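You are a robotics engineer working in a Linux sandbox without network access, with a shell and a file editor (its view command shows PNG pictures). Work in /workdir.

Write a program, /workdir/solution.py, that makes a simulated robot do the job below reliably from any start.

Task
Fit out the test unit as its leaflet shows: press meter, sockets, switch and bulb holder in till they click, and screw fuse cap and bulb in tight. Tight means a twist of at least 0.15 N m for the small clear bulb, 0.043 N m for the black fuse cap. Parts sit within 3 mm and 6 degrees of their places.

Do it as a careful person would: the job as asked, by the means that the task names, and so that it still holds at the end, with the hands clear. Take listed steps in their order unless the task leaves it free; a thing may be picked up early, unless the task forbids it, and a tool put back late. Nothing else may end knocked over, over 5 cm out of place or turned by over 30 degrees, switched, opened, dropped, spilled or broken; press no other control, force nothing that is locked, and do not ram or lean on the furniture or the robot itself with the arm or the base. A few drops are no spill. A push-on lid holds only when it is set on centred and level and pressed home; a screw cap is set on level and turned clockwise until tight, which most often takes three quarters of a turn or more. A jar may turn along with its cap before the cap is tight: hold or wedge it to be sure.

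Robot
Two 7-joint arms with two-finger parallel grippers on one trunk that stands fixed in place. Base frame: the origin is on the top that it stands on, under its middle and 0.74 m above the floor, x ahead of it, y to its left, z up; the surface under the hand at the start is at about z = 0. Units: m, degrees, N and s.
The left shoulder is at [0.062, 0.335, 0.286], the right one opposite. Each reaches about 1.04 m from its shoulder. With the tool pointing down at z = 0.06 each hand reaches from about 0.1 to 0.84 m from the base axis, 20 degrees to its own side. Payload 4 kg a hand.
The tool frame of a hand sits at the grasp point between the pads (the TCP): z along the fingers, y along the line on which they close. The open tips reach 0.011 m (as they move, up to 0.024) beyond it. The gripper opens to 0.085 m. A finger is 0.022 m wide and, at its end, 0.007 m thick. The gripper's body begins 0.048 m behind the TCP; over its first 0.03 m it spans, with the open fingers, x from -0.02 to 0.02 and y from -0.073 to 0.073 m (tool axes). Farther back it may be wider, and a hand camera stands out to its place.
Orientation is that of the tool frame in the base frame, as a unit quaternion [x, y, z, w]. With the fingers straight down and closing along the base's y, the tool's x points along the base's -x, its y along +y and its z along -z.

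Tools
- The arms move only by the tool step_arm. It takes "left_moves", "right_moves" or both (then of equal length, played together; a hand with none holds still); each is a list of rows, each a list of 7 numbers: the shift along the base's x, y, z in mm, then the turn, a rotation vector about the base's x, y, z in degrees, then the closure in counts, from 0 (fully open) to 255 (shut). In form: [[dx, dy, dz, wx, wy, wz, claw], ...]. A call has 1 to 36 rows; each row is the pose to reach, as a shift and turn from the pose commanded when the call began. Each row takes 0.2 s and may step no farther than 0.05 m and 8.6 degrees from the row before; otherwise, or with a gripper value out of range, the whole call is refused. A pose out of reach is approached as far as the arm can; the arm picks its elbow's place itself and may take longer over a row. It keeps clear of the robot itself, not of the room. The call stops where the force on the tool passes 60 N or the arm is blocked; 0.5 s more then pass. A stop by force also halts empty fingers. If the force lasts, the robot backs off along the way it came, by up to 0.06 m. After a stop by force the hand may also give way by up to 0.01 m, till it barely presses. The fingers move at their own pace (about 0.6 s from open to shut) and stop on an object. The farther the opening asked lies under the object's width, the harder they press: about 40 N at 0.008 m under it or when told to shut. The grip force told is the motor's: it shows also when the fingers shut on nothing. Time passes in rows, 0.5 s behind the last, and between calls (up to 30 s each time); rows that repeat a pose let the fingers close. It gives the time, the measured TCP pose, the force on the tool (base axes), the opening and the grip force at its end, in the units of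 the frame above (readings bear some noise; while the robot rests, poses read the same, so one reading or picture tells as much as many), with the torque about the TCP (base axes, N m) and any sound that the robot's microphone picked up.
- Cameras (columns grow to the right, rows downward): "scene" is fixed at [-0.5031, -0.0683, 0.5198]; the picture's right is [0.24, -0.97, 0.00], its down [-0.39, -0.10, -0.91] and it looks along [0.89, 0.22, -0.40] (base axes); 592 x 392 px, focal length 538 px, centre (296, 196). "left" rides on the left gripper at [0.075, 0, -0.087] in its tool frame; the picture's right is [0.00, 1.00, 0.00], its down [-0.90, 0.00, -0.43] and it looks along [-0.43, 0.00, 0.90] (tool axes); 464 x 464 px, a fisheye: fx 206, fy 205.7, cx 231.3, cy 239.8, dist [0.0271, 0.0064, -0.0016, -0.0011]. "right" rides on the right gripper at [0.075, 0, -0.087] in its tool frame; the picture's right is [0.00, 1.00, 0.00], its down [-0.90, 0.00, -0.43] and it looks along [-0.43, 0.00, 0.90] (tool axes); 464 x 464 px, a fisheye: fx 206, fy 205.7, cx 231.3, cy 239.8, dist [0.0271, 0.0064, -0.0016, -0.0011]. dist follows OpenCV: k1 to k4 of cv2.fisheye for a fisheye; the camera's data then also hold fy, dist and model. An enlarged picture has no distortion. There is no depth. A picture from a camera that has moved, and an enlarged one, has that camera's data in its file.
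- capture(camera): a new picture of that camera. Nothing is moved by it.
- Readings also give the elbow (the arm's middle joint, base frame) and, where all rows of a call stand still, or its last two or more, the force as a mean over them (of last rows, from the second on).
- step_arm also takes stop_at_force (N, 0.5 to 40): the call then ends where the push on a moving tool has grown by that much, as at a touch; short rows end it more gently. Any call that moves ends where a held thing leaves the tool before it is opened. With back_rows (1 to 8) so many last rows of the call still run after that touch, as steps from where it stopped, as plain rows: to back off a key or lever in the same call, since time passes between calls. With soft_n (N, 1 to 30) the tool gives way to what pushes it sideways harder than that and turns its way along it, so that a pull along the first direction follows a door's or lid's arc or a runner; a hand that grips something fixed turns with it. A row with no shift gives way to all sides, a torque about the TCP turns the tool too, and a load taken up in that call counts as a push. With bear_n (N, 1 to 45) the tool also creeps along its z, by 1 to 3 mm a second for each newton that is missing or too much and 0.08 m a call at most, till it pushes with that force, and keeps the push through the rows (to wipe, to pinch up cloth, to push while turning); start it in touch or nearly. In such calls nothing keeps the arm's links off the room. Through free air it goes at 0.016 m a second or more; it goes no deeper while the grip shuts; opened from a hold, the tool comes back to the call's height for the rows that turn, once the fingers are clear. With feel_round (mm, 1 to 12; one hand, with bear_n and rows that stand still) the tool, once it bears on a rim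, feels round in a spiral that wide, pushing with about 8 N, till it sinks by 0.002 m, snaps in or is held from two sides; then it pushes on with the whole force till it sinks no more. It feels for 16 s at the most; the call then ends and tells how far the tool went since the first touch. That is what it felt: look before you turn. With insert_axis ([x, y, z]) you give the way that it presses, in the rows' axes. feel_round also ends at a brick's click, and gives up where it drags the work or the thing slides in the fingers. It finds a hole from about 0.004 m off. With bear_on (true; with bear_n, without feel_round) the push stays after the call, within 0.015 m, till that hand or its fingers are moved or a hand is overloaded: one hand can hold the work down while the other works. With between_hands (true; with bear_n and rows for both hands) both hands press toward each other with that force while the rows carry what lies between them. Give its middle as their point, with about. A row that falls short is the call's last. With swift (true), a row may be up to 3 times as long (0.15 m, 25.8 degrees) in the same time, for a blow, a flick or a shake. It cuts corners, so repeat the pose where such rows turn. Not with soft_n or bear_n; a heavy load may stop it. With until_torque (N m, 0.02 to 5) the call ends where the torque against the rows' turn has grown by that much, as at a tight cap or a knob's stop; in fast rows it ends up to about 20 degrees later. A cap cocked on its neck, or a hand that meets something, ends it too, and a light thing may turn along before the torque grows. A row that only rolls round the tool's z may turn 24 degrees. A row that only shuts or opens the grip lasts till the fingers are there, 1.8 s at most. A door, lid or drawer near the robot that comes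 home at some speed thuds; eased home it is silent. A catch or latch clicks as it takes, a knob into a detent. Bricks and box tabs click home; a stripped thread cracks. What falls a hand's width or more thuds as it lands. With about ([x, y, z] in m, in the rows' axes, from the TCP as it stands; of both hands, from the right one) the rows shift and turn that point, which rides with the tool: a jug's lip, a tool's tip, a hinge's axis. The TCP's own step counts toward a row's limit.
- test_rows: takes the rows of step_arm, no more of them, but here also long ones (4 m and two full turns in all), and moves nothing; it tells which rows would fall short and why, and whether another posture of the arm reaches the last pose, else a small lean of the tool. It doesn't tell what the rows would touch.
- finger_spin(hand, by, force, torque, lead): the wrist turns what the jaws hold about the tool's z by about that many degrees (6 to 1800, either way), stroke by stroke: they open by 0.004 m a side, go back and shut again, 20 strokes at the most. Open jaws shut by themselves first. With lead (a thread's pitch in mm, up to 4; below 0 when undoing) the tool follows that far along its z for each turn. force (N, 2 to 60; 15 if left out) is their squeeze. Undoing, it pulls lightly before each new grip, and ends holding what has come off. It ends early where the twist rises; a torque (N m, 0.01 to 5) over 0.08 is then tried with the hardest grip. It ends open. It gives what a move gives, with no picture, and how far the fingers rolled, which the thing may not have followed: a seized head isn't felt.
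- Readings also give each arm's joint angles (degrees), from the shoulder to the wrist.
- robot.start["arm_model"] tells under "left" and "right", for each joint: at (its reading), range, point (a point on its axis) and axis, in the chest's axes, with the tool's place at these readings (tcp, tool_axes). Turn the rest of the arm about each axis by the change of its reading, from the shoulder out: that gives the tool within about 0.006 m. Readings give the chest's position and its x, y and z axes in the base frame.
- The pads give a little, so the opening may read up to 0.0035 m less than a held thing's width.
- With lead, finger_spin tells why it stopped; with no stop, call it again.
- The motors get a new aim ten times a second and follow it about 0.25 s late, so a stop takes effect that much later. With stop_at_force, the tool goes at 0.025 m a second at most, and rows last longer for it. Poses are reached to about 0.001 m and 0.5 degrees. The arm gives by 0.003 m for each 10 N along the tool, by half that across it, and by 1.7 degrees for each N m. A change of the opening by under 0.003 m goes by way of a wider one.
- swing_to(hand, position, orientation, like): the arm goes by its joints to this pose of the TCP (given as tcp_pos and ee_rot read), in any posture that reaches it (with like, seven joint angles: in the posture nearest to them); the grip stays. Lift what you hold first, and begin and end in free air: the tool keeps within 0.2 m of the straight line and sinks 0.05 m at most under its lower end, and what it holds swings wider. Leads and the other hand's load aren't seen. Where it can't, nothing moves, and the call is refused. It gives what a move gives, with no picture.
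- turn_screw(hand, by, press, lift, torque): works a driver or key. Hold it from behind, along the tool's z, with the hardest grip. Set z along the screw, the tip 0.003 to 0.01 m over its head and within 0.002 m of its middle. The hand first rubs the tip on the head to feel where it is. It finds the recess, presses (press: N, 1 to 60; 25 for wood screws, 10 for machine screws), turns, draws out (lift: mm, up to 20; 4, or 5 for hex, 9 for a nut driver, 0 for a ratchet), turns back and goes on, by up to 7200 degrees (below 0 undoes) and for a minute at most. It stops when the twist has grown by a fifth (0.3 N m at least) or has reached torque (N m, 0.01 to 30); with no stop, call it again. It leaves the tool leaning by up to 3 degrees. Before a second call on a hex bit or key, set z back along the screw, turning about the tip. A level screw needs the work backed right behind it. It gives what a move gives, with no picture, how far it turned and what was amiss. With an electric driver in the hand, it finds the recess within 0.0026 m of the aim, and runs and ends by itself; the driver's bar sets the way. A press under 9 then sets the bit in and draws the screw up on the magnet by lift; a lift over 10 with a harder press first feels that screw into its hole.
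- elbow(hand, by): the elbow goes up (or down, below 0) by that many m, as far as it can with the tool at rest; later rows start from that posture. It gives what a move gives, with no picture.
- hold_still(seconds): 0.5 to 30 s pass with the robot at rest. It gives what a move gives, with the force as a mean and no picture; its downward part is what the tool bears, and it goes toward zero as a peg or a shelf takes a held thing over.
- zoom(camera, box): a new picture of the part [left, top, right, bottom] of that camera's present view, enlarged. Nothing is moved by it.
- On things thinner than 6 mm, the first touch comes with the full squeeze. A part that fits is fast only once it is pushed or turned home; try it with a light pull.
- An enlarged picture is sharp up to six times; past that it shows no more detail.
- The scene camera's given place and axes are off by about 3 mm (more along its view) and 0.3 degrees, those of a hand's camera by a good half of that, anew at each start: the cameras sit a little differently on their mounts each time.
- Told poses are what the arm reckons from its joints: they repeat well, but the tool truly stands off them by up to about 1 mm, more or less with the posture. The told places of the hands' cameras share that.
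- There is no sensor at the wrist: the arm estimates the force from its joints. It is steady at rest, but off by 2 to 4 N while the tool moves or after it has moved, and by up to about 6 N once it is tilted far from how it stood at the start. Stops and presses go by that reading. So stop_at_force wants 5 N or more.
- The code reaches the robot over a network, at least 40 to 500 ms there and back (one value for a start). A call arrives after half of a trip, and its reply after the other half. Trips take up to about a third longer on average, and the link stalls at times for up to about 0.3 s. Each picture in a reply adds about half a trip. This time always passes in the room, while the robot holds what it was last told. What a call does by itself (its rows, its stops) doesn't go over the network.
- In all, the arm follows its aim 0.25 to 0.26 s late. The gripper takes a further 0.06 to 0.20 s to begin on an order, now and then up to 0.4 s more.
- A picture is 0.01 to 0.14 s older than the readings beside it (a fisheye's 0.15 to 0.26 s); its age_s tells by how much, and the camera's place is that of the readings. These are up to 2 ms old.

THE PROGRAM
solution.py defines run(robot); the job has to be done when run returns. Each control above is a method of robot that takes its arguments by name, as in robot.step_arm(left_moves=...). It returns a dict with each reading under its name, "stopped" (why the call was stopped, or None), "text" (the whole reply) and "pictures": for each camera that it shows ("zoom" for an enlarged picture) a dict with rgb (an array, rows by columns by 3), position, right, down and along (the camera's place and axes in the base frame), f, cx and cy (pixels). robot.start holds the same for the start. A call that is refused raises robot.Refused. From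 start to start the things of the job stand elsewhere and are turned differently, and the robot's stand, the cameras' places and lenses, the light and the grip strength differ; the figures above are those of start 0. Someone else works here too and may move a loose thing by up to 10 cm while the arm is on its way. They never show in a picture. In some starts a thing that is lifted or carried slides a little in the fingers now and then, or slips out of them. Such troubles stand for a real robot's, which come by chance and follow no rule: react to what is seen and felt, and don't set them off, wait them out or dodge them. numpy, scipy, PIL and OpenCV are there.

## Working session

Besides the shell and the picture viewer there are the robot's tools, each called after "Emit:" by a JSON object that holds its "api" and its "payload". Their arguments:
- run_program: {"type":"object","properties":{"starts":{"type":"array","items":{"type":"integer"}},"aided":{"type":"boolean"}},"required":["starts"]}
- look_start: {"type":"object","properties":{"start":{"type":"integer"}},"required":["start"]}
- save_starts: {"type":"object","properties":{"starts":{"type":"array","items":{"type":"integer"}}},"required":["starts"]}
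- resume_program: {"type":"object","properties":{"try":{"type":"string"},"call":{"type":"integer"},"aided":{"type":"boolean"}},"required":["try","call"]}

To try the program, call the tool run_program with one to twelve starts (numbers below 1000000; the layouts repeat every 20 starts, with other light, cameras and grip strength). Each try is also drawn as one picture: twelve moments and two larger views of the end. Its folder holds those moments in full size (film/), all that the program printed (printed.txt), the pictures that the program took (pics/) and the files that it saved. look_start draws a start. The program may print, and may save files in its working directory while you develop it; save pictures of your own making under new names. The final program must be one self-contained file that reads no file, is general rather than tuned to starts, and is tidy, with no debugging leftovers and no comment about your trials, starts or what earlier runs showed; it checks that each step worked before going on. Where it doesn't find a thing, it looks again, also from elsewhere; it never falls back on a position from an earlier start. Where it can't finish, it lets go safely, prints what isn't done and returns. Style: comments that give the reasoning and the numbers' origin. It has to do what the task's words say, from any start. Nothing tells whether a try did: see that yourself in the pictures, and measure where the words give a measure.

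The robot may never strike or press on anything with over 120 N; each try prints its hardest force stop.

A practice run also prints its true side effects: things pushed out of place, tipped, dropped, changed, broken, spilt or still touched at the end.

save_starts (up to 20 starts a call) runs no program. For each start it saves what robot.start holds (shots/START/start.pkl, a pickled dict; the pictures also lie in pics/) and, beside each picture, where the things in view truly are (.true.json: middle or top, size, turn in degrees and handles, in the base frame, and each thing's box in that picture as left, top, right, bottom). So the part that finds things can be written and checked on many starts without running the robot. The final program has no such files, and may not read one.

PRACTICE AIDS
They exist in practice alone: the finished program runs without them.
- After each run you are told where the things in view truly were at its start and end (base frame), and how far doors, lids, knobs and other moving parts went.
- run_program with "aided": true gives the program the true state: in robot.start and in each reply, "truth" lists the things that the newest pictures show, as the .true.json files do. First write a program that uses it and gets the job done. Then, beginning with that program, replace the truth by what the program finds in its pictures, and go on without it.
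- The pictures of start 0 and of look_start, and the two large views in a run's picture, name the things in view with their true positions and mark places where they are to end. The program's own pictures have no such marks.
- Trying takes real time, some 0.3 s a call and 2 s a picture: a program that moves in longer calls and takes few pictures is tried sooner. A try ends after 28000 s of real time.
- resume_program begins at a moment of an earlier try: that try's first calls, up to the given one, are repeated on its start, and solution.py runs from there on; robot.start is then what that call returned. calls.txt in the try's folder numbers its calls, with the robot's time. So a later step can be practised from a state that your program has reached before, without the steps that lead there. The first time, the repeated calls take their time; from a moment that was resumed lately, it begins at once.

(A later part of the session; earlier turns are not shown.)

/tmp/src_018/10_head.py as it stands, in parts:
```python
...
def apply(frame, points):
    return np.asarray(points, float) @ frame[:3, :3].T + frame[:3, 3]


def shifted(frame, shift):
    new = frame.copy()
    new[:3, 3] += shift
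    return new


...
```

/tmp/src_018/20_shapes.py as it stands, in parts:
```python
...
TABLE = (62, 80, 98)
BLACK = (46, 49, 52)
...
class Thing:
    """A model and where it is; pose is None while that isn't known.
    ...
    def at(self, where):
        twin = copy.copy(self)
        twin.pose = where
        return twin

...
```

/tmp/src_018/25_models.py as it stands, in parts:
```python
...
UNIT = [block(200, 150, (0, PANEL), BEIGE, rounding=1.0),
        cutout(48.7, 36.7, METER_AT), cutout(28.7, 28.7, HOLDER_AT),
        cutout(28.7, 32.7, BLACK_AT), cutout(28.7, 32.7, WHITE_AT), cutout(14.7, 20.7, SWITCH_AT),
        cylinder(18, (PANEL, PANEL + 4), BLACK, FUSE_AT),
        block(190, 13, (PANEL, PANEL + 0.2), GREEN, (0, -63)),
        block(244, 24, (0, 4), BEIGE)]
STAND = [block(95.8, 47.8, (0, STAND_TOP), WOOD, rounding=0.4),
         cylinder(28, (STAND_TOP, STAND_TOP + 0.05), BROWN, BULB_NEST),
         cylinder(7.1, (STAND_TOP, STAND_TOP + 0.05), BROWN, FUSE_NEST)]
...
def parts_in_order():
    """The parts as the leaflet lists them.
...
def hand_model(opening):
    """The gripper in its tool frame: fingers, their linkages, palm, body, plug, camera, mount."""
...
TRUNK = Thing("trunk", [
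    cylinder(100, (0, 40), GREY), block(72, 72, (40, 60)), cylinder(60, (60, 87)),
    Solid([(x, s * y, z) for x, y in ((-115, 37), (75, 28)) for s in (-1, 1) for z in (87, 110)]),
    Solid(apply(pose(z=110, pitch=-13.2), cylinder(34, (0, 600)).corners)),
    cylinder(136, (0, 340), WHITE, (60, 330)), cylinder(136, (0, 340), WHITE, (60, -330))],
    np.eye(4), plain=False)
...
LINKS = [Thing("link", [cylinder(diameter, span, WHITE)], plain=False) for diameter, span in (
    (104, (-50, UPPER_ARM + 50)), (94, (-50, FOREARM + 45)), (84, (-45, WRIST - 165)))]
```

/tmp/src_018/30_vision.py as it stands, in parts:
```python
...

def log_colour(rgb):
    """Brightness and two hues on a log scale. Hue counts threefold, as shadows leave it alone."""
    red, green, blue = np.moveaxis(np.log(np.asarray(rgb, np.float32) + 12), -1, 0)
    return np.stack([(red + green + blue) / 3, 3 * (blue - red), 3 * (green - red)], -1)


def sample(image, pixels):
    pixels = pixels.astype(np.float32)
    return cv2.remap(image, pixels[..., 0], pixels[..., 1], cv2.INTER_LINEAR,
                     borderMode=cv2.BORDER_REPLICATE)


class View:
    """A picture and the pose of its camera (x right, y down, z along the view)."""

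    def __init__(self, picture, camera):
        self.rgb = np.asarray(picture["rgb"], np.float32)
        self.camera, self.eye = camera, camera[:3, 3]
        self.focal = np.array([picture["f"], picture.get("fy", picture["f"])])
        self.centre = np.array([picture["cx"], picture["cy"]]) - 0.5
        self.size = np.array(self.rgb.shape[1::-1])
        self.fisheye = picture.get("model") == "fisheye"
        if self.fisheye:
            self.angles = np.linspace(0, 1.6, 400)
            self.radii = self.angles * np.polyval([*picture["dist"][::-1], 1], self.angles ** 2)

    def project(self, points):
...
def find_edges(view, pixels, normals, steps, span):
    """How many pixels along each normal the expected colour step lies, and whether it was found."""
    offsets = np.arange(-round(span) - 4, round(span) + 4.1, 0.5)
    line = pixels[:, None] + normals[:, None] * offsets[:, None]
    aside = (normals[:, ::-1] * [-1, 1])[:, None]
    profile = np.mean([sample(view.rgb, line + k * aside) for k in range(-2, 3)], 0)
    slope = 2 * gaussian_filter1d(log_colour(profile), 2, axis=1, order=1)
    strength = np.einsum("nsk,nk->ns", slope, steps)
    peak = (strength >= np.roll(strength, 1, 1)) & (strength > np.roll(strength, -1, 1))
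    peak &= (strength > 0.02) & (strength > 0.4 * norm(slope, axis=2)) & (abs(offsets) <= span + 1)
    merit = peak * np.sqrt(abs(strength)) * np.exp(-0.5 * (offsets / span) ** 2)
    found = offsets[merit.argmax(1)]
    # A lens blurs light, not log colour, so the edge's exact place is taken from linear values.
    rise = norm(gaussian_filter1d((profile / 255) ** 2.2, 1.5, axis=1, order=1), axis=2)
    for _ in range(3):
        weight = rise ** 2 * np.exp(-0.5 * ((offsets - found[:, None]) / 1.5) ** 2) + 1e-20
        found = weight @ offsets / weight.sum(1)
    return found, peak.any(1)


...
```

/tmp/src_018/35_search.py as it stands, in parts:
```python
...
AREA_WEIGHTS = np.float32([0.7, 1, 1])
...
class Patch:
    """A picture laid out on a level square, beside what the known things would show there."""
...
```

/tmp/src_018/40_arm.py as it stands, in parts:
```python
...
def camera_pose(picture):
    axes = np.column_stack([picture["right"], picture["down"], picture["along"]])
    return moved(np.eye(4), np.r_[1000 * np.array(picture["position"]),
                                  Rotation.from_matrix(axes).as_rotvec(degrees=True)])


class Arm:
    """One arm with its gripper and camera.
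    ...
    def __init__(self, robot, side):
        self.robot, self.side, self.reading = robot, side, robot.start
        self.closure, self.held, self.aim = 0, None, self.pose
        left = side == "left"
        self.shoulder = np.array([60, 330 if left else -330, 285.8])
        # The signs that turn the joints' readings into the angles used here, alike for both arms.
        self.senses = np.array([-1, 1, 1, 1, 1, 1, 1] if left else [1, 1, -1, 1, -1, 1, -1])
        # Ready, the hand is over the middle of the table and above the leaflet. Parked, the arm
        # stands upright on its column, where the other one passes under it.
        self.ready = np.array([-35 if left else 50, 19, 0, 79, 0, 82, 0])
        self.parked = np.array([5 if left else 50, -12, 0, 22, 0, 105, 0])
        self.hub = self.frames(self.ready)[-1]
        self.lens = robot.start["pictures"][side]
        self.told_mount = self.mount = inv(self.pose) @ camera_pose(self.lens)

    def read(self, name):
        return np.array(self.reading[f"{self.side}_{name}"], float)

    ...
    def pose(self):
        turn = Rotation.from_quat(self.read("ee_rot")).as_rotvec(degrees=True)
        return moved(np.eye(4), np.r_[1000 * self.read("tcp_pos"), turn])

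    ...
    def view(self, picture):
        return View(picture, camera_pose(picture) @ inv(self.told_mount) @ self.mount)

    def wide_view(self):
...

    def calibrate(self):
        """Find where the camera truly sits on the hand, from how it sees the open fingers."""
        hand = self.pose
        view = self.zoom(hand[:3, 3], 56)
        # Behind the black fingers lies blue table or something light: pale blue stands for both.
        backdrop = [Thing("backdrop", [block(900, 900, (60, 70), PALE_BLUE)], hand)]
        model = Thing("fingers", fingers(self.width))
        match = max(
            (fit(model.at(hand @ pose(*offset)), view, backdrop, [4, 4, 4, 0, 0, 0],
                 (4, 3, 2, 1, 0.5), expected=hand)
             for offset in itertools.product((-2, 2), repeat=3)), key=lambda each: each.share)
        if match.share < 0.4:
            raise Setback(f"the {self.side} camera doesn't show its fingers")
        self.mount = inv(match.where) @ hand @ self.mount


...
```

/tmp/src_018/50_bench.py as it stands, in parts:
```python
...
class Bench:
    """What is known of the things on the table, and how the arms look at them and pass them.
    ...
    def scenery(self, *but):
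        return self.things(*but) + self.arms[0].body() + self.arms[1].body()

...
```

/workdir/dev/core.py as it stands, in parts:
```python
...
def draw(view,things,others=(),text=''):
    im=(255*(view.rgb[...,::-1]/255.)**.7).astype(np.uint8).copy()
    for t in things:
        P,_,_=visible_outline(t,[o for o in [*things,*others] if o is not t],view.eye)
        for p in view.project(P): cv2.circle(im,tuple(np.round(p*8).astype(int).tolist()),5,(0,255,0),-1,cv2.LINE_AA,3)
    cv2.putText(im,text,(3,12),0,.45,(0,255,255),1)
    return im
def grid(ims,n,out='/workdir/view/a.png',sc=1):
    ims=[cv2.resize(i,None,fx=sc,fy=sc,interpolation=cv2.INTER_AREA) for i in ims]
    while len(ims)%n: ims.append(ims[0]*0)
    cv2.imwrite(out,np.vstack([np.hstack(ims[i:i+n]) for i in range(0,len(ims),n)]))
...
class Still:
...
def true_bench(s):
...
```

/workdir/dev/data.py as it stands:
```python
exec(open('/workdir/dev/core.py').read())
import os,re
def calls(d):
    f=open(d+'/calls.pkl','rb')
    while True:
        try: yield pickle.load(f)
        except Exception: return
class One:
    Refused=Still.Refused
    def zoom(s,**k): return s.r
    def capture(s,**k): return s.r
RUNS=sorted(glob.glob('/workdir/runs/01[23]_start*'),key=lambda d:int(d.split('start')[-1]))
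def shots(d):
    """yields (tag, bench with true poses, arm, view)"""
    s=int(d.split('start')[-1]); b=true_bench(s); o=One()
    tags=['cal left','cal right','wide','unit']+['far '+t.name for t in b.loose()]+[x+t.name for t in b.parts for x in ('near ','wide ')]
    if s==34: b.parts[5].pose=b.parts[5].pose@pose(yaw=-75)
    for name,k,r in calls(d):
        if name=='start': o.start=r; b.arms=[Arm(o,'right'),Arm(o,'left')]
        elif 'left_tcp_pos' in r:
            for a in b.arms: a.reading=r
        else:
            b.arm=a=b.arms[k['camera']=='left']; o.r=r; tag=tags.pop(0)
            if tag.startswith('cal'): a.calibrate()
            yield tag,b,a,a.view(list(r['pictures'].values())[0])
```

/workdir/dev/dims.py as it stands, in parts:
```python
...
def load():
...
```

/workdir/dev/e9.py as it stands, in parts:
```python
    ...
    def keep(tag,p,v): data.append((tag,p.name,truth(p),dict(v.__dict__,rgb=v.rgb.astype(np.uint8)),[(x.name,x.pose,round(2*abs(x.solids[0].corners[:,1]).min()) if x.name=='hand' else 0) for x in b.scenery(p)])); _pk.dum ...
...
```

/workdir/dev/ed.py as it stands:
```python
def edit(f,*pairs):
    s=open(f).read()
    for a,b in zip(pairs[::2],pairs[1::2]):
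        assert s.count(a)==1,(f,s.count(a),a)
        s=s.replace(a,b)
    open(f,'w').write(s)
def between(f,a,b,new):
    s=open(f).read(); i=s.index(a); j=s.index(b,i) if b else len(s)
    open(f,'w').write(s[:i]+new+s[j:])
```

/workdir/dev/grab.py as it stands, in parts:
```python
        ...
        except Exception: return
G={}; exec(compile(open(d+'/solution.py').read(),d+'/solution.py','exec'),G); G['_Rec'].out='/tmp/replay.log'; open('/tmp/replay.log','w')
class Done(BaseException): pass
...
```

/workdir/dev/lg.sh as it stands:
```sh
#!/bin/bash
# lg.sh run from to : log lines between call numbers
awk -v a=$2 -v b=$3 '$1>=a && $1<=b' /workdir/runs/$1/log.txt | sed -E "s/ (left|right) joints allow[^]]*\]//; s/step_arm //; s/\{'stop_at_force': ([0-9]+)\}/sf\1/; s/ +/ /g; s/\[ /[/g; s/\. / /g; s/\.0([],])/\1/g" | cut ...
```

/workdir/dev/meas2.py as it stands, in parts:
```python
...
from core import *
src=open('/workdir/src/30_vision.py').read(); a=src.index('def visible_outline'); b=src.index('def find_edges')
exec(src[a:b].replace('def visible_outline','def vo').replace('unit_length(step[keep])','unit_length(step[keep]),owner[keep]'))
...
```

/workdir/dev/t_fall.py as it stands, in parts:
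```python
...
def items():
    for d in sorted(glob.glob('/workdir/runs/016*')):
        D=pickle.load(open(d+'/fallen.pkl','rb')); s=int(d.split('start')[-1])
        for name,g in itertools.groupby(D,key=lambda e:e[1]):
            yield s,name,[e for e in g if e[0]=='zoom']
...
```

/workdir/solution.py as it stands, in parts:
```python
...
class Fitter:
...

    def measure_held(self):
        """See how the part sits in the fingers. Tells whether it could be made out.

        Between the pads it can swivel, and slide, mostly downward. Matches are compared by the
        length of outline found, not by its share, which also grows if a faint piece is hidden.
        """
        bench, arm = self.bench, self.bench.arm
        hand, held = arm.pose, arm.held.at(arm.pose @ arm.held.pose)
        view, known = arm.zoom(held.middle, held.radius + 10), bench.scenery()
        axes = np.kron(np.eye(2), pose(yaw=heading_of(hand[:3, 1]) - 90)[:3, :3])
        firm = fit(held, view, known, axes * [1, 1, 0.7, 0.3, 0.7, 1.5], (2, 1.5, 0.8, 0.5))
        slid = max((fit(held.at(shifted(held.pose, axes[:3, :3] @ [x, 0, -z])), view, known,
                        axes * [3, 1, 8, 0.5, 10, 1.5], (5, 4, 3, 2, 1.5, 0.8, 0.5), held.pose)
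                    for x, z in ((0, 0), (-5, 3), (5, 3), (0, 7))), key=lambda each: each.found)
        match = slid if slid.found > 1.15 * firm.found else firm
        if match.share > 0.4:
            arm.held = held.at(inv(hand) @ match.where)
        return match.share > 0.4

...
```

```bash
cd /workdir && export OMP_NUM_THREADS=1 OPENBLAS_NUM_THREADS=1 && cat > /tmp/cast.py <<'E'
exec(open('/workdir/dev/data.py').read())
rows=[]
for d in sorted(glob.glob('/workdir/runs/0*_start*')):
    if not os.path.exists(d+'/calls.pkl'): continue
    try: name,k,r=next(calls(d))
    except StopIteration: continue
    s=int(d.split('start')[-1])
    if s in [x[0] for x in rows]: continue
    b=true_bench(s); o=One(); o.start=r; b.arms=[Arm(o,'right'),Arm(o,'left')]
    out=[]
    for a in b.arms:
        v=a.view(r['pictures'][a.side])
        p=Patch(v,b.scenery(),[*v.eye[:2],0],250,2.5)
        seen=log_colour(sample(cv2.GaussianBlur(v.rgb,(0,0),1),v.project(p.points)))*AREA_WEIGHTS
        off=(seen-log_colour(TABLE)*AREA_WEIGHTS)[p.valid&(p.heights<1)]
        g=v.rgb.mean(2); grain=1.48*np.median(abs(cv2.Laplacian(np.log(g+12),cv2.CV_32F)))/4.47
        out+=[*np.median(off,0),grain*100]
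    rows.append([s,*out])
R=np.array(rows); print(len(R)); 
A=np.vstack([R[:,:5],R[:,[0,5,6,7,8]]])
print('mean',A.mean(0),'std',A.std(0)); 
for k in (1,2,3,4):
    o=A[A[:,k].argsort()]; print(k,o[:4].round(2).tolist(),o[-4:].round(2).tolist())
E
python /tmp/cast.py
```

```text
59
mean [55.63  0.07 -0.27 -0.14  1.36] std [22.84  0.08  0.2   0.12  0.5 ]
1 [[61.0, -0.1, -0.24, -0.1, 2.38], [89.0, -0.09, -0.33, -0.17, 1.97], [34.0, -0.09, -0.27, -0.14, 0.91], [97.0, -0.06, -0.25, -0.11, 2.08]] [[56.0, 0.26, -0.35, -0.2, 0.75], [26.0, 0.28, -1.39, -0.72, 1.4], [47.0, 0.28, -0.3, -0.14, 0.96], [47.0, 0.33, -0.49, -0.27, 0.95]]
2 [[26.0, 0.28, -1.39, -0.72, 1.4], [71.0, 0.05, -0.79, -0.47, 1.19], [68.0, 0.11, -0.64, -0.35, 1.04], [81.0, 0.07, -0.61, -0.36, 1.09]] [[66.0, 0.07, 0.12, 0.07, 1.1], [51.0, 0.1, 0.24, 0.19, 1.36], [93.0, 0.08, 0.31, 0.21, 1.5], [95.0, 0.04, 0.68, 0.54, 0.87]]
3 [[26.0, 0.28, -1.39, -0.72, 1.4], [71.0, 0.05, -0.79, -0.47, 1.19], [81.0, 0.07, -0.61, -0.36, 1.09], [68.0, 0.11, -0.64, -0.35, 1.04]] [[66.0, 0.07, 0.12, 0.07, 1.1], [51.0, 0.1, 0.24, 0.19, 1.36], [93.0, 0.08, 0.31, 0.21, 1.5], [95.0, 0.04, 0.68, 0.54, 0.87]]
4 [[63.0, 0.17, -0.36, -0.16, 0.67], [60.0, 0.18, -0.39, -0.19, 0.68], [62.0, 0.07, -0.25, -0.14, 0.69], [64.0, 0.04, -0.33, -0.19, 0.7]] [[61.0, 0.06, -0.28, -0.15, 2.38], [58.0, 0.12, -0.26, -0.17, 2.39], [27.0, 0.05, -0.32, -0.15, 2.5], [37.0, 0.02, -0.19, -0.07, 2.57]]
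```

```bash
cd /workdir && export OMP_NUM_THREADS=1 OPENBLAS_NUM_THREADS=1 && cat > /tmp/c2.py <<'E'
exec(open('/workdir/dev/data.py').read())
ims=[]
for s in (26,71,95,37):
    d=glob.glob(f'/workdir/runs/0*_start{s}')[-1]
    name,k,r=next(calls(d))
    for c in ('right','left'): ims.append(np.ascontiguousarray(r['pictures'][c]['rgb'][...,::-1]).astype(np.uint8))
grid(ims,4,sc=.7)
E
python /tmp/c2.py
```

```text
(no output)
```

View /workdir/view/a.png

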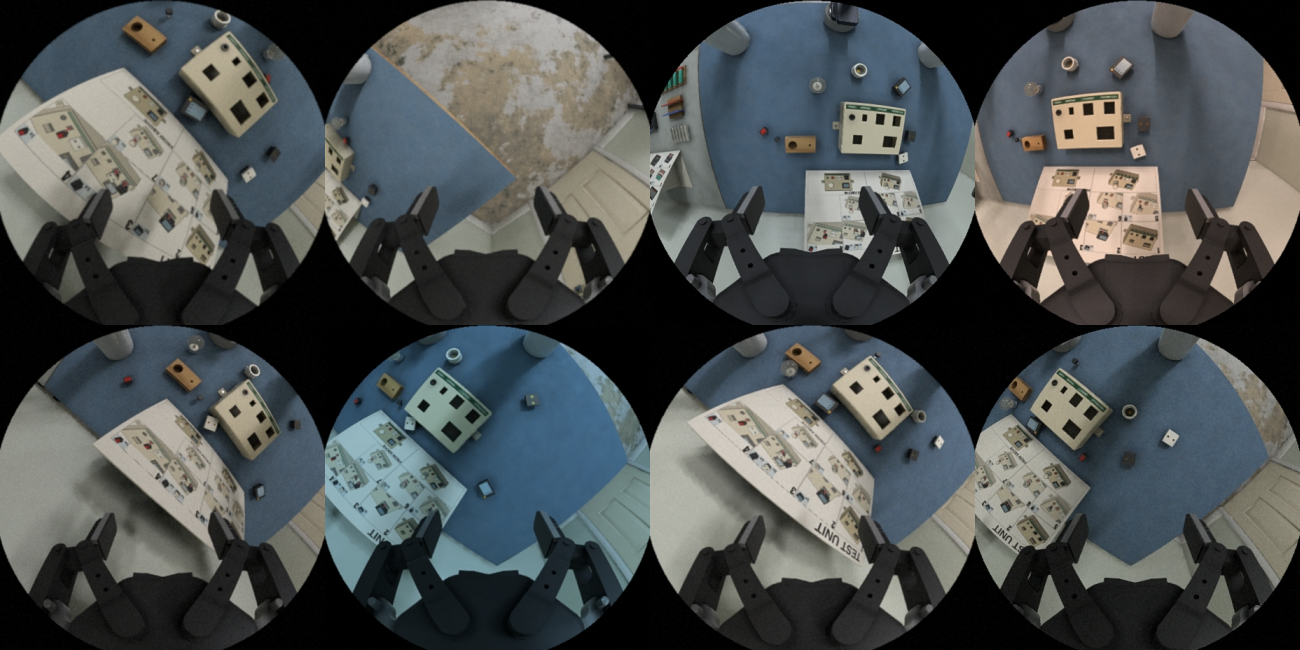

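```bash
cd /workdir && export OMP_NUM_THREADS=1 OPENBLAS_NUM_THREADS=1 && cat > /tmp/cast.py <<'E'
exec(open('/workdir/dev/data.py').read())
rows=[]; seen_s=set()
for d in sorted(glob.glob('/workdir/runs/0*_start*')):
    if not os.path.exists(d+'/calls.pkl'): continue
    try: name,k,r=next(calls(d))
    except StopIteration: continue
    s=int(d.split('start')[-1])
    if s in seen_s: continue
    seen_s.add(s)
    b=true_bench(s); o=One(); o.start=r; b.arms=[Arm(o,'right'),Arm(o,'left')]
    for a in b.arms:
        if s%20==6 and a.side=='left': continue
        v=a.view(r['pictures'][a.side])
        pts=np.array(list(itertools.product(np.linspace(-8,8,9),np.linspace(-15,15,15),[-48.])))
        px=v.project(apply(a.pose,pts))
        palm=np.mean(sample(v.rgb,px[None])[0],0)
        gains=np.array(BLACK)/palm; gains/=gains.mean()
        v.rgb=(v.rgb*gains).astype(np.float32)
        p=Patch(v,b.scenery(),[*v.eye[:2],0],250,2.5)
        seen=log_colour(sample(cv2.GaussianBlur(v.rgb,(0,0),1),v.project(p.points)))*AREA_WEIGHTS
        off=(seen-log_colour(TABLE)*AREA_WEIGHTS)[p.valid&(p.heights<1)]
        rows.append([s,*np.median(off,0),*palm])
print(px.min(0),px.max(0))
A=np.array(rows)
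print('mean',A.mean(0),'std',A.std(0)); 
for k in (1,2,3,4):
    o=A[A[:,k].argsort()]; print(k,o[:4].round(2).tolist(),o[-4:].round(2).tolist())
E
python /tmp/cast.py
```

```text
[188.94 360.88] [273.58 381.4 ]
mean [55.88  0.07  0.09  0.01 41.21 41.3  40.58] std [22.93  0.08  0.08  0.04 13.48 12.98 12.09]
1 [[61.0, -0.1, 0.11, 0.03, 32.22, 32.49, 31.68], [89.0, -0.09, 0.11, 0.01, 24.79, 24.58, 23.6], [34.0, -0.09, 0.2, 0.06, 74.53, 73.1, 70.1], [97.0, -0.06, 0.13, 0.0, 46.67, 47.45, 45.42]] [[87.0, 0.22, 0.14, 0.04, 38.31, 38.95, 38.61], [56.0, 0.26, 0.05, 0.02, 46.45, 45.56, 45.29], [47.0, 0.28, 0.15, 0.0, 91.39, 92.12, 87.74], [47.0, 0.33, 0.15, 0.03, 61.85, 58.88, 55.28]]
2 [[95.0, 0.02, -0.37, -0.28, 16.74, 24.6, 28.6], [93.0, 0.08, -0.11, -0.06, 25.52, 30.25, 33.94], [42.0, 0.19, -0.04, 0.0, 43.26, 43.31, 44.83], [42.0, 0.13, -0.04, -0.0, 40.89, 43.22, 45.43]] [[54.0, 0.06, 0.21, 0.02, 44.26, 42.39, 39.85], [26.0, -0.03, 0.21, 0.06, 73.81, 72.43, 67.65], [20.0, 0.01, 0.26, 0.07, 42.14, 40.95, 38.63], [46.0, -0.05, 0.28, 0.08, 68.42, 65.63, 60.84]]
3 [[95.0, 0.02, -0.37, -0.28, 16.74, 24.6, 28.6], [93.0, 0.08, -0.11, -0.06, 25.52, 30.25, 33.94], [23.0, 0.01, -0.03, -0.05, 23.98, 24.9, 24.77], [80.0, 0.0, 0.08, -0.03, 28.33, 28.92, 27.45]] [[22.0, 0.02, 0.17, 0.06, 41.28, 41.76, 40.95], [34.0, -0.09, 0.2, 0.06, 74.53, 73.1, 70.1], [20.0, 0.01, 0.26, 0.07, 42.14, 40.95, 38.63], [46.0, -0.05, 0.28, 0.08, 68.42, 65.63, 60.84]]
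4 [[95.0, 0.02, -0.37, -0.28, 16.74, 24.6, 28.6], [40.0, -0.06, 0.05, -0.01, 21.99, 22.31, 22.04], [23.0, 0.01, -0.03, -0.05, 23.98, 24.9, 24.77], [58.0, 0.06, 0.08, 0.0, 24.31, 23.9, 23.39]] [[34.0, -0.09, 0.2, 0.06, 74.53, 73.1, 70.1], [71.0, 0.05, 0.13, 0.06, 79.06, 68.67, 63.0], [49.0, 0.06, 0.17, 0.0, 81.51, 80.07, 75.28], [47.0, 0.28, 0.15, 0.0, 91.39, 92.12, 87.74]]
```

```bash
cd /workdir && export OMP_NUM_THREADS=1 OPENBLAS_NUM_THREADS=1 && ls /tmp/keep_* /tmp/grab_* 2>/dev/null; ls runs | grep -E "start(37|27|58|61|97|89)$"; cat > dev/dumpfits.py <<'E'
# dumpfits.py run... : replays each run's own solution and pickles the inputs of every fit made by refine / measure_held / calibrate
import sys,pickle,numpy as np
def calls(d):
    f=open(d+'/calls.pkl','rb')
    while True:
        try: yield pickle.load(f)
        except Exception: return
for run in sys.argv[1:]:
    d='/workdir/runs/'+run
    G={}; exec(compile(open(d+'/solution.py').read(),d+'/solution.py','exec'),G); G['_Rec'].out='/dev/null'; G['print']=lambda *a,**k:None
    class Replay:
        class Refused(Exception): pass
        def __init__(s): s.it=calls(d); s.start=next(s.it)[2]
        def __getattr__(s,name):
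            def call(**k):
                n,_,r=next(s.it); assert n==name,(n,name,G['_Rec'].n)
                if isinstance(r,str): raise s.Refused(r)
                return r
            return call
    f0=G['fit']; keep=[]; pics={}
    def fit(t,v,o,*a,**k):
        r=f0(t,v,o,*a,**k); fr=sys._getframe(1); who=fr.f_code.co_name
        if who=='<genexpr>': who=fr.f_back.f_code.co_name
        if who in('refine','measure_held'):
            n=G['_Rec'].n
            if n not in pics: pics[n]=dict(v.__dict__,rgb=v.rgb.astype(np.uint8))
            keep.append(dict(n=n,who=who,name=t.name,pose=t.pose,a=a,k=k,res=tuple(r),view=pics[n],truth=G['_Rec'].truth,others=[(x.name,x.pose,round(2*abs(x.solids[0].corners[:,1]).min()) if x.name=='hand' else 0) for x in o]))
        return r
    G['fit']=fit
    try: G['run'](Replay(),False)
    except Exception as e: print('ended',repr(e))
    pickle.dump(keep,open(f'/tmp/fits_{run}.pkl','wb')); print(run,len(keep),flush=True)
E
(python dev/dumpfits.py 018_start95 018_start97 018_start89 018_start91 017_start45 > /tmp/d1.log 2>&1 &) ; timeout 570 python dev/dumpfits.py 018_start96 018_start93 018_start83 018_start81; cat /tmp/d1.log
```

```text
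/tmp/grab_017_start62.pkl
/tmp/keep_014_start40.pkl
/tmp/keep_014_start49.pkl
/tmp/keep_014_start51.pkl
/tmp/keep_014_start52.pkl
013_start27
013_start37
015_start58
016_start61
018_start89
018_start97
018_start96 186
018_start93 167
018_start95 54
018_start97 129
018_start89 79
018_start91 163
017_start45 116
```

```bash
cd /workdir/src && export OMP_NUM_THREADS=1 OPENBLAS_NUM_THREADS=1 && (cd /workdir; nohup python dev/dumpfits.py 015_start58 018_start81 018_start82 018_start84 018_start98 018_start83 018_start87 017_start29 017_start30 017_start48 017_start54 017_start59 017_start63 017_start66 017_start72 017_start80 > /tmp/d1.log 2>&1 &) ; python - <<'E'
exec(open('/workdir/dev/ed.py').read())
edit('30_vision.py',
'''def log_colour(rgb):
    """Brightness and two hues on a log scale. Hue counts threefold, as shadows leave it alone."""
    red, green, blue = np.moveaxis(np.log(np.asarray(rgb, np.float32) + 12), -1, 0)
''','''TOE = 12  # with this added, an sRGB value is about a power of the light


def log_colour(rgb):
    """Brightness and two hues on a log scale. Hue counts threefold, as shadows leave it alone."""
    red, green, blue = np.moveaxis(np.log(np.asarray(rgb, np.float32) + TOE), -1, 0)
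''',
'''    def __init__(self, picture, camera):
        self.rgb = np.asarray(picture["rgb"], np.float32)
''','''    def __init__(self, picture, camera, gains=1.0):
        self.rgb = np.maximum((np.float32(picture["rgb"]) + TOE) * np.float32(gains) - TOE, 0)
''',
'''    profile = np.mean([sample(view.rgb, line + k * aside) for k in range(-2, 3)], 0)
    slope = 2 * gaussian_filter1d(log_colour(profile), 2, axis=1, order=1)
    strength = np.einsum("nsk,nk->ns", slope, steps)
''','''    lines = [sample(view.rgb, line + k * aside) for k in range(-2, 3)]
    profile = np.mean(lines, 0)
    slopes = 2 * gaussian_filter1d(log_colour([profile, lines[0], lines[-1]]), 2, axis=2, order=1)
    strength, one_side, other_side = np.einsum("lnsk,nk->lns", slopes, steps)
    # An edge is the same on neighbouring lines, so what differs between them is grain.
    least = GRAIN(abs(one_side - other_side))
''',
'''(strength > 0.02) & (strength > 0.4 * norm(slope, axis=2)) & (abs(offsets) <= span + 1)''',
'''(strength > np.maximum(least, 0.4 * norm(slopes[0], axis=2))) & (abs(offsets) <= span + 1)''')
edit('40_arm.py',
'''        self.told_mount = self.mount = inv(self.pose) @ camera_pose(self.lens)
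''','''        self.told_mount = self.mount = inv(self.pose) @ camera_pose(self.lens)
        self.gains = self.white_balance()
''',
'''        return View(picture, camera_pose(picture) @ inv(self.told_mount) @ self.mount)
''','''        return View(picture, camera_pose(picture) @ inv(self.told_mount) @ self.mount, self.gains)
''',
'''    def calibrate(self):
''','''    def white_balance(self):
        """The gains that undo the camera's colour cast, as the gripper's black palm shows it."""
        view = View(self.lens, self.mount)
        palm = np.stack(np.meshgrid(range(-8, 9), range(-15, 16), [-48]), -1)[:, :, 0]
        gains = np.add(BLACK, TOE) / (sample(view.rgb, view.project(palm)).mean((0, 1)) + TOE)
        return gains / gains.mean()

    def calibrate(self):
''')
E
cat >> /workdir/dev/core.py <<'E'
_MODELS={t.name:t for t in [Thing('unit',UNIT),Thing('stand',STAND),*parts_in_order(),TRUNK]}
def fits(run):
    """yields (record, thing, view, others) saved by dumpfits.py, with the present models and white balance"""
    o=Still(0); o.start=pickle.load(open(f'/workdir/runs/{run}/calls.pkl','rb'))[2]; b=Bench(o)
    M=dict(_MODELS,**{t.name:t for t in (b.leaflet,b.wall,b.table)})
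    for e in pickle.load(open(f'/tmp/fits_{run}.pkl','rb')):
        L=itertools.cycle(LINKS); others=[(hand_model(w) if n=='hand' else next(L) if n=='link' else M[n]).at(P) for n,P,w in e['others']]
        v=View.__new__(View); v.__dict__.update(e['view']); hands=[x for x in others if x.name=='hand']
        k=int(np.argmin([norm(h.pose[:3,3]-v.eye) for h in hands])); e['hand']=hands[k].pose; e['arm']=k
        v.rgb=np.maximum((np.float32(v.rgb)+TOE)*np.float32(b.arms[k].gains)-TOE,0)
        yield e,M[e['name']].at(e['pose']),v,others
E
cat > /tmp/grain.py <<'E'
exec(open('/workdir/dev/core.py').read())
from scipy.ndimage import uniform_filter1d
opts={'old':lambda d:0.02}
for f in (1.0,1.4,2.0): opts['g%.1f'%f]=lambda d,f=f:max(.02,f*np.median(d))
for f in (1.0,1.4): opts['p%.1f'%f]=lambda d,f=f:np.maximum(.02,f*uniform_filter1d(d.mean(1),9))[:,None]
print(list(opts))
for run in sys.argv[1:]:
    pos={};neg={}
    for i,(e,t,v,o) in enumerate(fits(run)):
        if e['who']!='refine' or e['res'][2]<.55: continue
        if len(pos.get(t.name,[]))>=4: continue
        row=[];nrow=[]
        for name,GRAIN in opts.items():
            row.append(fit(t,v,o,*e['a']).share)
            off=shifted(e['res'][0],[11,9,0]); nrow.append(fit(t.at(off),v,o,*e['a'][:2]).share)
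        pos.setdefault(t.name,[]).append(row); neg.setdefault(t.name,[]).append(nrow)
    print(run)
    for n in pos: print('  %-13s'%n,'pos min',np.min(pos[n],0),'neg max',np.max(neg[n],0))
E
cd /workdir; timeout 560 python /tmp/grain.py 018_start95 018_start97 018_start89 018_start91
```

```text
['old', 'g1.0', 'g1.4', 'g2.0', 'p1.0', 'p1.4']
018_start95
  unit          pos min [0.76 0.76 0.74 0.71 0.73 0.69] neg max [0.62 0.62 0.62 0.61 0.6  0.59]
  meter         pos min [1. 1. 1. 1. 1. 1.] neg max [0.61 0.61 0.57 0.53 0.55 0.51]
  black socket  pos min [0.87 0.87 0.87 0.87 0.88 0.85] neg max [0.54 0.49 0.49 0.48 0.45 0.41]
  white socket  pos min [0.93 0.92 0.92 0.9  0.92 0.88] neg max [0.41 0.41 0.3  0.23 0.25 0.24]
  switch        pos min [0.53 0.41 0.35 0.54 0.37 0.31] neg max [0.53 0.35 0.23 0.12 0.27 0.14]
018_start97
  unit          pos min [0.83 0.83 0.83 0.83 0.84 0.83] neg max [0.6  0.6  0.6  0.59 0.58 0.97]
  meter         pos min [0.78 0.78 0.78 0.77 0.78 0.77] neg max [0.52 0.52 0.51 0.46 0.47 0.44]
  black socket  pos min [0.69 0.68 0.74 0.62 0.67 0.67] neg max [0.41 0.34 0.28 0.12 0.29 0.14]
  bulb holder   pos min [0.78 0.78 0.78 0.75 0.78 0.77] neg max [0.19 0.19 0.19 0.15 0.16 0.21]
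  white socket  pos min [0.93 0.93 0.93 0.93 0.92 0.91] neg max [0.27 0.27 0.25 0.23 0.23 0.2 ]
  switch        pos min [0.76 0.76 0.76 0.76 0.76 0.76] neg max [0.62 0.49 0.41 0.38 0.4  0.34]
  fuse cap      pos min [0.81 0.81 0.81 0.8  0.81 0.8 ] neg max [0.51 0.43 0.36 0.23 0.31 0.24]
  stand         pos min [1. 1. 1. 1. 1. 1.] neg max [0.44 0.44 0.37 0.38 0.4  0.37]
  bulb          pos min [0.82 0.82 0.82 0.81 0.82 0.82] neg max [0.27 0.21 0.14 0.12 0.17 0.27]
018_start89
  unit          pos min [0.77 0.77 0.77 0.77 0.76 0.76] neg max [0.57 0.57 0.57 0.55 0.56 0.54]
  meter         pos min [0.87 0.87 0.87 0.87 0.87 0.86] neg max [0.49 0.49 0.49 0.49 0.49 0.49]
  black socket  pos min [0.99 0.99 0.99 0.99 0.99 0.99] neg max [0.4  0.4  0.4  0.4  0.39 0.39]
  white socket  pos min [0.93 0.93 0.93 0.93 0.93 0.93] neg max [0.25 0.25 0.25 0.25 0.25 0.25]
  switch        pos min [0.67 0.67 0.67 0.67 0.67 0.67] neg max [0.59 0.42 0.33 0.28 0.35 0.24]
  fuse cap      pos min [0.8  0.78 0.78 0.75 0.78 0.75] neg max [0.32 0.32 0.27 0.16 0.27 0.13]
  bulb holder   pos min [0.78 0.78 0.78 0.76 0.78 0.78] neg max [0.25 0.25 0.25 0.22 0.21 0.2 ]
  bulb          pos min [0.58 0.58 0.58 0.58 0.59 0.58] neg max [0.27 0.25 0.18 0.13 0.18 0.13]
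018_start91
  unit          pos min [0.76 0.76 0.76 0.76 0.76 0.76] neg max [0.99 0.99 0.99 0.99 0.99 0.99]
  meter         pos min [0.95 0.95 0.95 0.95 0.95 0.95] neg max [0.4  0.4  0.38 0.32 0.33 0.33]
  black socket  pos min [0.92 0.92 0.91 0.9  0.89 0.88] neg max [0.27 0.26 0.21 0.11 0.22 0.19]
  white socket  pos min [0.92 0.92 0.92 0.92 0.91 0.9 ] neg max [0.4  0.43 0.35 0.31 0.38 0.32]
  switch        pos min [0.75 0.75 0.75 0.75 0.75 0.75] neg max [0.51 0.48 0.44 0.41 0.46 0.4 ]
  fuse cap      pos min [0.8  0.79 0.79 0.76 0.79 0.77] neg max [0.39 0.39 0.27 0.24 0.26 0.22]
  stand         pos min [0.82 0.81 0.81 0.81 0.81 0.81] neg max [0.34 0.34 0.34 0.21 0.32 0.19]
  bulb holder   pos min [0.76 0.76 0.76 0.75 0.76 0.76] neg max [0.18 0.18 0.18 0.18 0.16 0.15]
  bulb          pos min [0.73 0.73 0.72 0.71 0.72 0.72] neg max [0.21 0.21 0.2  0.22 0.27 0.16]
```

```bash
cd /workdir && export OMP_NUM_THREADS=1 OPENBLAS_NUM_THREADS=1 && dev/lg.sh 018_start95 86 97 150; cat > /tmp/g2.py <<'E'
exec(open('/workdir/dev/core.py').read())
ims=[]
for e,t,v,o in fits('018_start95'):
    if t.name=='switch' and 89<=e['n']<=95:
        for f in (0,1.4,2):
            GRAIN=lambda d:max(.02,f*np.median(d))
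            m=fit(t,v,o,*e['a']); ims.append(draw(v,[t.at(m.where)],o,'%d f%.1f %.2f %d'%(e['n'],f,m.share,m.found)))
grid(ims,3,sc=.7)
E
python /tmp/g2.py
```

```text
86 t162 refine switch True 0.62 [-0.4 0.3 -0 0 0 -0.4] true[-2 -1 -1.] tilt 0
87 t162 scan puzzles [] missing []
87 t162 MOVE switch right -> table [465, 185, 0, 60, 0, 0] grasp 2.7 w 19/30 src 2.5 tgt 1.3 [0, 13.9, 35.2, 90, 40, -0]
88 t170  r 2 [227.9 -98.1 118.1] F [0.8 1.4 2.6] w 30.0 0.0 q [73 16 23 132 -10 34 -42]
89 t175  r 22 [185.6 -279.8 80 ] F [0.4 0.8 2.9] w 30.0 0.0 q [76 35 8 142 25 41 9]
90 t175 refine switch True 0.63 [2.4 -3.2 -2.4 -0 0 0.4] true[5 63 1.] tilt 0
91 t178  r 10 sf7 [187.4 -283.1 33.1] F [-0.9 1.2 4.1] w 30.0 0.1 q [78 45 10 143 28 30 5]
92 t178 refine switch True 0.51 [0.2 2.6 0.1 0 -0.1 2.7] true[8 78 1.] tilt 0
93 t180  r 1 sf7 [186.8 -280.2 33.2] F [-1.6 0.2 2.5] w 30.0 0.2 q [80 46 11 143 30 29 3]
94 t180 refine switch True 0.48 [0.1 -0.2 -0.6 -0 0.1 0.2] true[8 78 2.] tilt 0
95 t182  r 2 [186.7 -280.4 33.2] F [-2 0.7 2.2] w 0.0 16.6 q [80 46 11 143 30 29 4]
95 t182 SETBACK the fingers didn't close on it
96 t183  r 2 [186.7 -280.3 33.2] F [-2.2 0.9 2.1] w 30.0 0.0 q [80 46 11 143 30 29 4]
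97 t185  r 5 [186.9 -280.7 80.9] F [0 1.1 0.7] w 30.0 0.1 q [78 34 8 143 27 40 8]
97 t185 look at [187 -280 20.]
```

View /workdir/view/a.png

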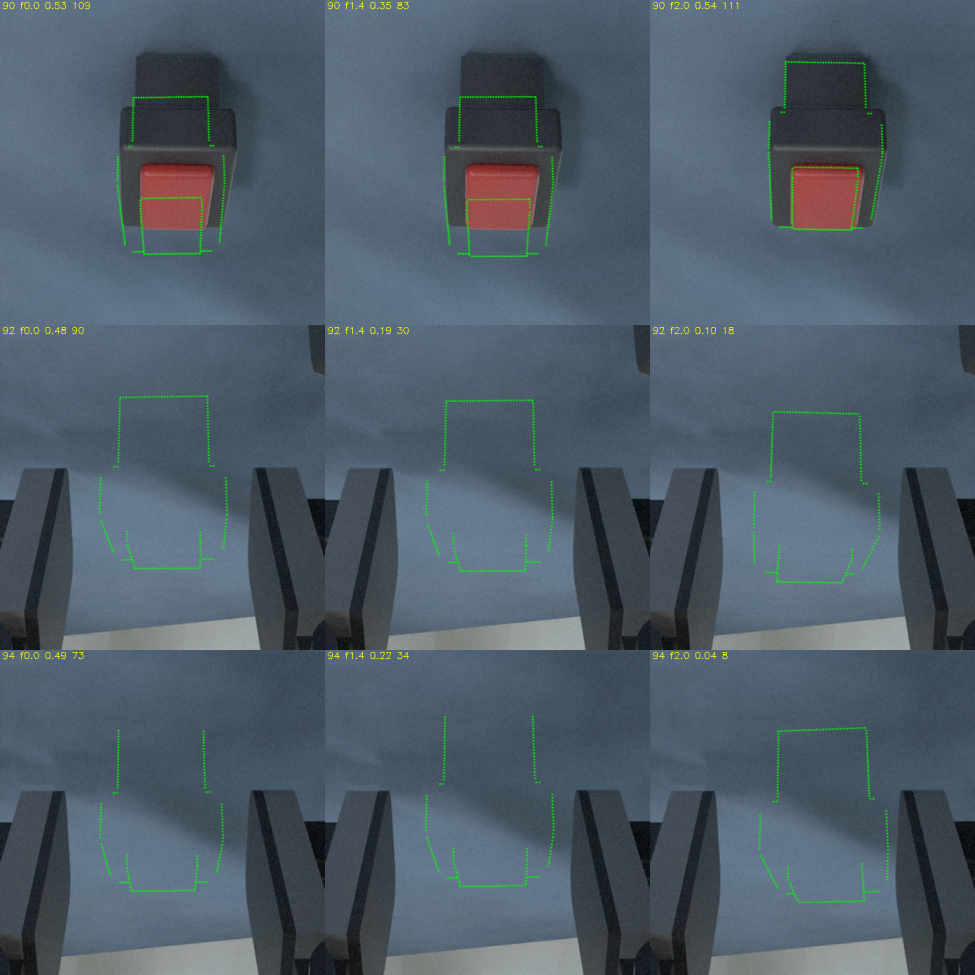

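```bash
cd /workdir/src && export OMP_NUM_THREADS=1 OPENBLAS_NUM_THREADS=1 && python - <<'E'
exec(open('/workdir/dev/ed.py').read())
edit('30_vision.py',
'''    # An edge is the same on neighbouring lines, so what differs between them is grain.
    least = GRAIN(abs(one_side - other_side))
    peak = (strength >= np.roll(strength, 1, 1)) & (strength > np.roll(strength, -1, 1))
    peak &= (strength > np.maximum(least, 0.4 * norm(slopes[0], axis=2))) & (abs(offsets) <= span + 1)
''','''    # An edge is alike on neighbouring lines, so what differs between them is grain. Twice the
    # median of that is about four times the grain that is left in their mean.
    least = max(0.02, 2 * np.median(abs(one_side - other_side)))
    peak = (strength >= np.roll(strength, 1, 1)) & (strength > np.roll(strength, -1, 1))
    peak &= strength > np.maximum(least, 0.4 * norm(slopes[0], axis=2))
    peak &= abs(offsets) <= span + 1
''')
E
cd /workdir; cat /tmp/d1.log; grep -h " held " runs/018_start96/log.txt runs/018_start91/log.txt runs/017_start45/log.txt | cut -c1-200
cat > /tmp/g3.py <<'E'
exec(open('/workdir/dev/core.py').read())
ims=[]
for run,ns in (('018_start96',(268,275,283)),('018_start91',(365,)),('017_start45',(211,))):
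  for n,g in itertools.groupby(fits(run),key=lambda x:x[0]['n']):
    g=list(g)
    if g[0][0]['who']=='measure_held' and min(abs(n-k) for k in ns)<2:
        ms=[fit(t,v,o,*e['a']) for e,t,v,o in g]; e,t,v,o=g[0]
        for m in (ms[0],max(ms[1:],key=lambda m:m.found)):
            ims.append(draw(v,[t.at(m.where)],o,'%d %.2f %d'%(n,m.share,m.found)))
grid(ims,4,sc=.75)
E
python /tmp/g3.py
```

```text
015_start58 93
54 t132   held [-0.2  0.6 -0.4 -0.1  0.1  0.3] True [286, 0.91, 287, 0.92, 136, 0.43, 287, 0.92, 287, 0.92] true[ 2. -0. -2.] tilt 0
75 t170   held [-0.8  1.1 -0.   0.  -0.4 -0. ] True [219, 0.94, 219, 0.94, 58, 0.29, 219, 0.94, 219, 0.94] true[ 2.  0. -2.] tilt 0
113 t244   held [ 0.3  0.   0.9 -0.  -0.6  0.2] True [276, 0.84, 277, 0.84, 160, 0.52, 181, 0.55, 277, 0.84] true[-0.  0. -1.] tilt 0
156 t334   held [1.9 2.  0.5 0.  0.4 5.4] True [128, 0.86, 89, 0.59, 107, 0.7, 91, 0.59, 104, 0.68] true[ 0. -0. -1.] tilt 82
181 t397   held [-0.5 -0.3 -0.4 -0.1 -0.3  0.1] True [174, 0.88, 174, 0.88, 168, 0.61, 187, 0.8, 174, 0.73] true[ 0. -0. -1.] tilt 2
201 t442   held [-0.4  1.2 -0.1  0.  -0.8 -0.1] True [235, 0.96, 234, 0.96, 128, 0.6, 183, 0.76, 234, 0.96] true[ 2.  0. -2.] tilt 1
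243 t525   held [ 0.7  0.4  0.1 -0.5 -1.2  0.3] True [153, 0.78, 155, 0.79, 155, 0.79, 68, 0.35, 155, 0.79] true[ 1.  0. -0.] tilt 110
269 t582   held [-3.1 -0.4  3.3  0.1 -3.3 -0. ] True [112, 0.57, 147, 0.75, 90, 0.47, 147, 0.75, 104, 0.49] true[3. 2. 0.] tilt 1
276 t609   held [-0.9  0.3 -0.7 -0.1 -0.   0.1] True [168, 0.85, 170, 0.87, 121, 0.65, 171, 0.88, 106, 0.48] true[4. 0. 1.] tilt 4
283 t637   held [ 4.3 -0.8 -9.8  0.2  9.9  0.4] True [96, 0.44, 140, 0.71, 114, 0.53, 97, 0.46, 73, 0.35] true[-1. -1. -1.] tilt 20
309 t710   held [-4.2  0.4  5.2  0.7 -0.7  0.5] True [101, 0.64, 123, 0.72, 100, 0.66, 104, 0.68, 64, 0.39] true[-7.  0. -1.] tilt 110
311 t713   held [-0.3 -0.1  0.5 -0.  -0.2 -0. ] True [125, 0.73, 136, 0.78, 107, 0.69, 112, 0.72, 101, 0.59] true[-9. -0. -1.] tilt 110
333 t774   held [ 0.   1.2 -0.   0.   0.2  0.1] True [150, 0.76, 150, 0.76, 66, 0.35, 148, 0.75, 111, 0.61] true[ 1.  1. -0.] tilt 91
357 t831   held [-2.3 -0.2  2.7 -0.  -3.3 -0. ] True [124, 0.63, 159, 0.81, 128, 0.67, 158, 0.81, 112, 0.52] true[ 4.  2. -0.] tilt 1
361 t846   . step_arm r 4 {'bear_n': 8, 'feel_round': 3, 'insert_axis': [0, 0, -1]} [245.  -68.2  50.5] F [0.4 0.2 0.9] w 15.9 26.0 q [ 55  57  17  88 -20  85   3] the right tool went since the first 
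376 t870   held [-0.6  0.1 -0.1  0.  -0.2 -0. ] True [107, 0.76, 117, 0.83, 97, 0.41, 72, 0.87, 81, 0.47] true[-1. -1. -1.] tilt 1
418 t1020   held [ 0.7  0.2 -0.  -0.1  0.2 -0.1] True [208, 0.71, 211, 0.72, 138, 0.44, 208, 0.71, 208, 0.71] true[ 0. -0. -1.] tilt 0
467 t1123   held [-0.7 -0.2 -0.5  0.   0.1 -0.1] True [142, 0.47, 136, 0.46, 103, 0.34, 103, 0.34, 68, 0.23] true[ 1.  0. -1.] tilt 1
486 t1162   held [-0.2  0.4 -0.7  0.1  0.2 -0.1] True [224, 0.72, 228, 0.74, 227, 0.73, 227, 0.73, 228, 0.74] true[ 1.  0. -0.] tilt 0
30 t68   held [1.2 1.4 0.4 0.  0.  0.1] True [291, 0.9, 291, 0.9, 196, 0.61, 291, 0.9, 291, 0.9] true[-1.  1. -2.] tilt 0
94 t180   held [ 3.7 -0.3  4.4  0.4  5.1  0.5] True [49, 0.36, 53, 0.39, 53, 0.39, 55, 0.41, 86, 0.51] true[ 4. -0.  6.] tilt 111
96 t184   held [-0.9  0.4 -4.4 -0.4 -4.9  0.1] True [39, 0.22, 115, 0.86, 34, 0.22, 34, 0.21, 48, 0.27] true[0. 1. 2.] tilt 110
116 t236   held [ 1.5  0.4 -0.7  0.   4.9 -0.1] True [113, 0.81, 133, 0.92, 133, 0.92, 133, 0.92, 133, 0.92] true[-2. -0.  0.] tilt 79
138 t291   held [ 1.2 -0.7  1.8 -0.2  2.8 -0.2] True [109, 0.61, 107, 0.63, 109, 0.63, 109, 0.62, 90, 0.38] true[ 0. -1.  1.] tilt 0
155 t323   held [ 0.1 -1.1  0.3  0.  -0.2 -0.3] True [224, 0.89, 224, 0.89, 112, 0.48, 224, 0.89, 224, 0.89] true[-0. -1. -2.] tilt 0
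177 t357   held [-0.5 -0.8  0.3 -0.  -0.3  0.1] True [280, 0.92, 280, 0.92, 127, 0.42, 164, 0.52, 280, 0.92] true[-1. -0. -1.] tilt 0
200 t396   held [-0.9 -0.4  0.6  0.1 -1.  -0.6] True [223, 0.97, 226, 0.99, 149, 0.62, 227, 0.99, 227, 0.99] true[-1.  0. -2.] tilt 1
241 t467   held [-1.4 -1.3 -0.7 -0.1  0.  -0.4] True [149, 0.79, 154, 0.81, 96, 0.48, 151, 0.81, 94, 0.47] true[-1. -1. -0.] tilt 90
262 t514   held [-0.2 -1.2  0.1  0.   0.  -0. ] True [61, 0.72, 63, 0.71, 66, 0.42, 62, 0.7, 63, 0.7] true[-0. -2. -0.] tilt 1
280 t544   held [-0.2 -1.4  0.3  0.  -0.3  0. ] True [124, 0.81, 127, 0.8, 88, 0.43, 69, 0.73, 127, 0.8] true[-1. -0. -1.] tilt 1
321 t688   held [-0.1 -0.8  0.2 -0.   0.5 -0.2] True [193, 0.68, 201, 0.71, 198, 0.7, 201, 0.71, 197, 0.7] true[-1. -1. -1.] tilt 0
365 t772   held [0. 0. 0. 0. 0. 0.] False [107, 0.36, 102, 0.34, 103, 0.34, 92, 0.3, 107, 0.36] true[-1. -0.  0.] tilt 1
367 t774   held [0. 0. 0. 0. 0. 0.] False [110, 0.37, 121, 0.4, 100, 0.33, 102, 0.33, 112, 0.38] true[-0.  0.  0.] tilt 1
370 t783   held [-0.3 -0.7  0.2  0.   0.1  0.2] True [163, 0.55, 162, 0.55, 120, 0.4, 163, 0.56, 102, 0.33] true[-1. -0. -0.] tilt 1
387 t816   held [ 0.5 -0.7 -0.2 -0.3  0.2 -0. ] True [198, 0.64, 216, 0.7, 216, 0.7, 216, 0.7, 216, 0.7] true[-0. -1. -0.] tilt 1
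32 t91   held [ 1.3  0.2  2.4  0.1 -0.1  0.2] True [269, 0.99, 267, 0.98, 267, 0.98, 267, 0.98, 267, 0.98] true[ 0. -1. -1.] tilt 0
53 t132   held [ 1.1 -0.5  1.3  0.1  0.  -0.2] True [171, 0.97, 170, 0.96, 170, 0.96, 170, 0.96, 170, 0.96] true[ 0. -2. -0.] tilt 0
73 t171   held [ 0.2 -0.   0.4  0.  -0.  -0.2] True [244, 0.9, 245, 0.9, 97, 0.37, 245, 0.9, 245, 0.9] true[-0. -0. -0.] tilt 0
97 t223   held [-1.4 -0.4 -1.   0.3  0.  -1.5] True [282, 0.98, 283, 0.98, 187, 0.64, 283, 0.98, 284, 0.98] true[-0. -0. -1.] tilt 1
116 t263   held [ 1.6 -0.3  2.6  0.1 -0.2 -0.1] True [57, 0.25, 237, 1.0, 237, 1.0, 237, 1.0, 237, 1.0] true[ 0. -2. -1.] tilt 0
138 t306   held [ 0.6 -0.4  0.2  0.1 -0.2  0.1] True [124, 0.89, 95, 0.82, 107, 0.61, 76, 1.0, 125, 0.89] true[-1.  0.  0.] tilt 1
161 t415   held [ 1.8  0.1 -0.2 -0.   0.4 -0. ] True [197, 0.68, 192, 0.66, 193, 0.67, 192, 0.66, 191, 0.66] true[ 0. -0.  0.] tilt 0
187 t486   held [ 2.4 -0.3 -1.8  0.  -3.3  2.7] True [84, 0.27, 228, 0.74, 231, 0.75, 94, 0.31, 227, 0.73] true[ 1. -1.  1.] tilt 81
211 t550   held [0. 0. 0. 0. 0. 0.] False [117, 0.38, 114, 0.38, 97, 0.32, 114, 0.38, 105, 0.34] true[-0. -0.  0.] tilt 1
213 t552   held [0. 0. 0. 0. 0. 0.] False [117, 0.39, 114, 0.38, 96, 0.32, 113, 0.37, 103, 0.34] true[-0. -1.  0.] tilt 1
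216 t564   held [ 0.7 -0.6 -0.5  0.   0.2 -0. ] True [146, 0.49, 140, 0.48, 118, 0.39, 144, 0.49, 88, 0.28] true[0. 0. 0.] tilt 1
236 t617   held [-0.   0.6 -0.3  0.   0.2 -0. ] True [224, 0.7, 224, 0.7, 224, 0.7, 224, 0.7, 224, 0.7] true[0. 1. 0.] tilt 0
```

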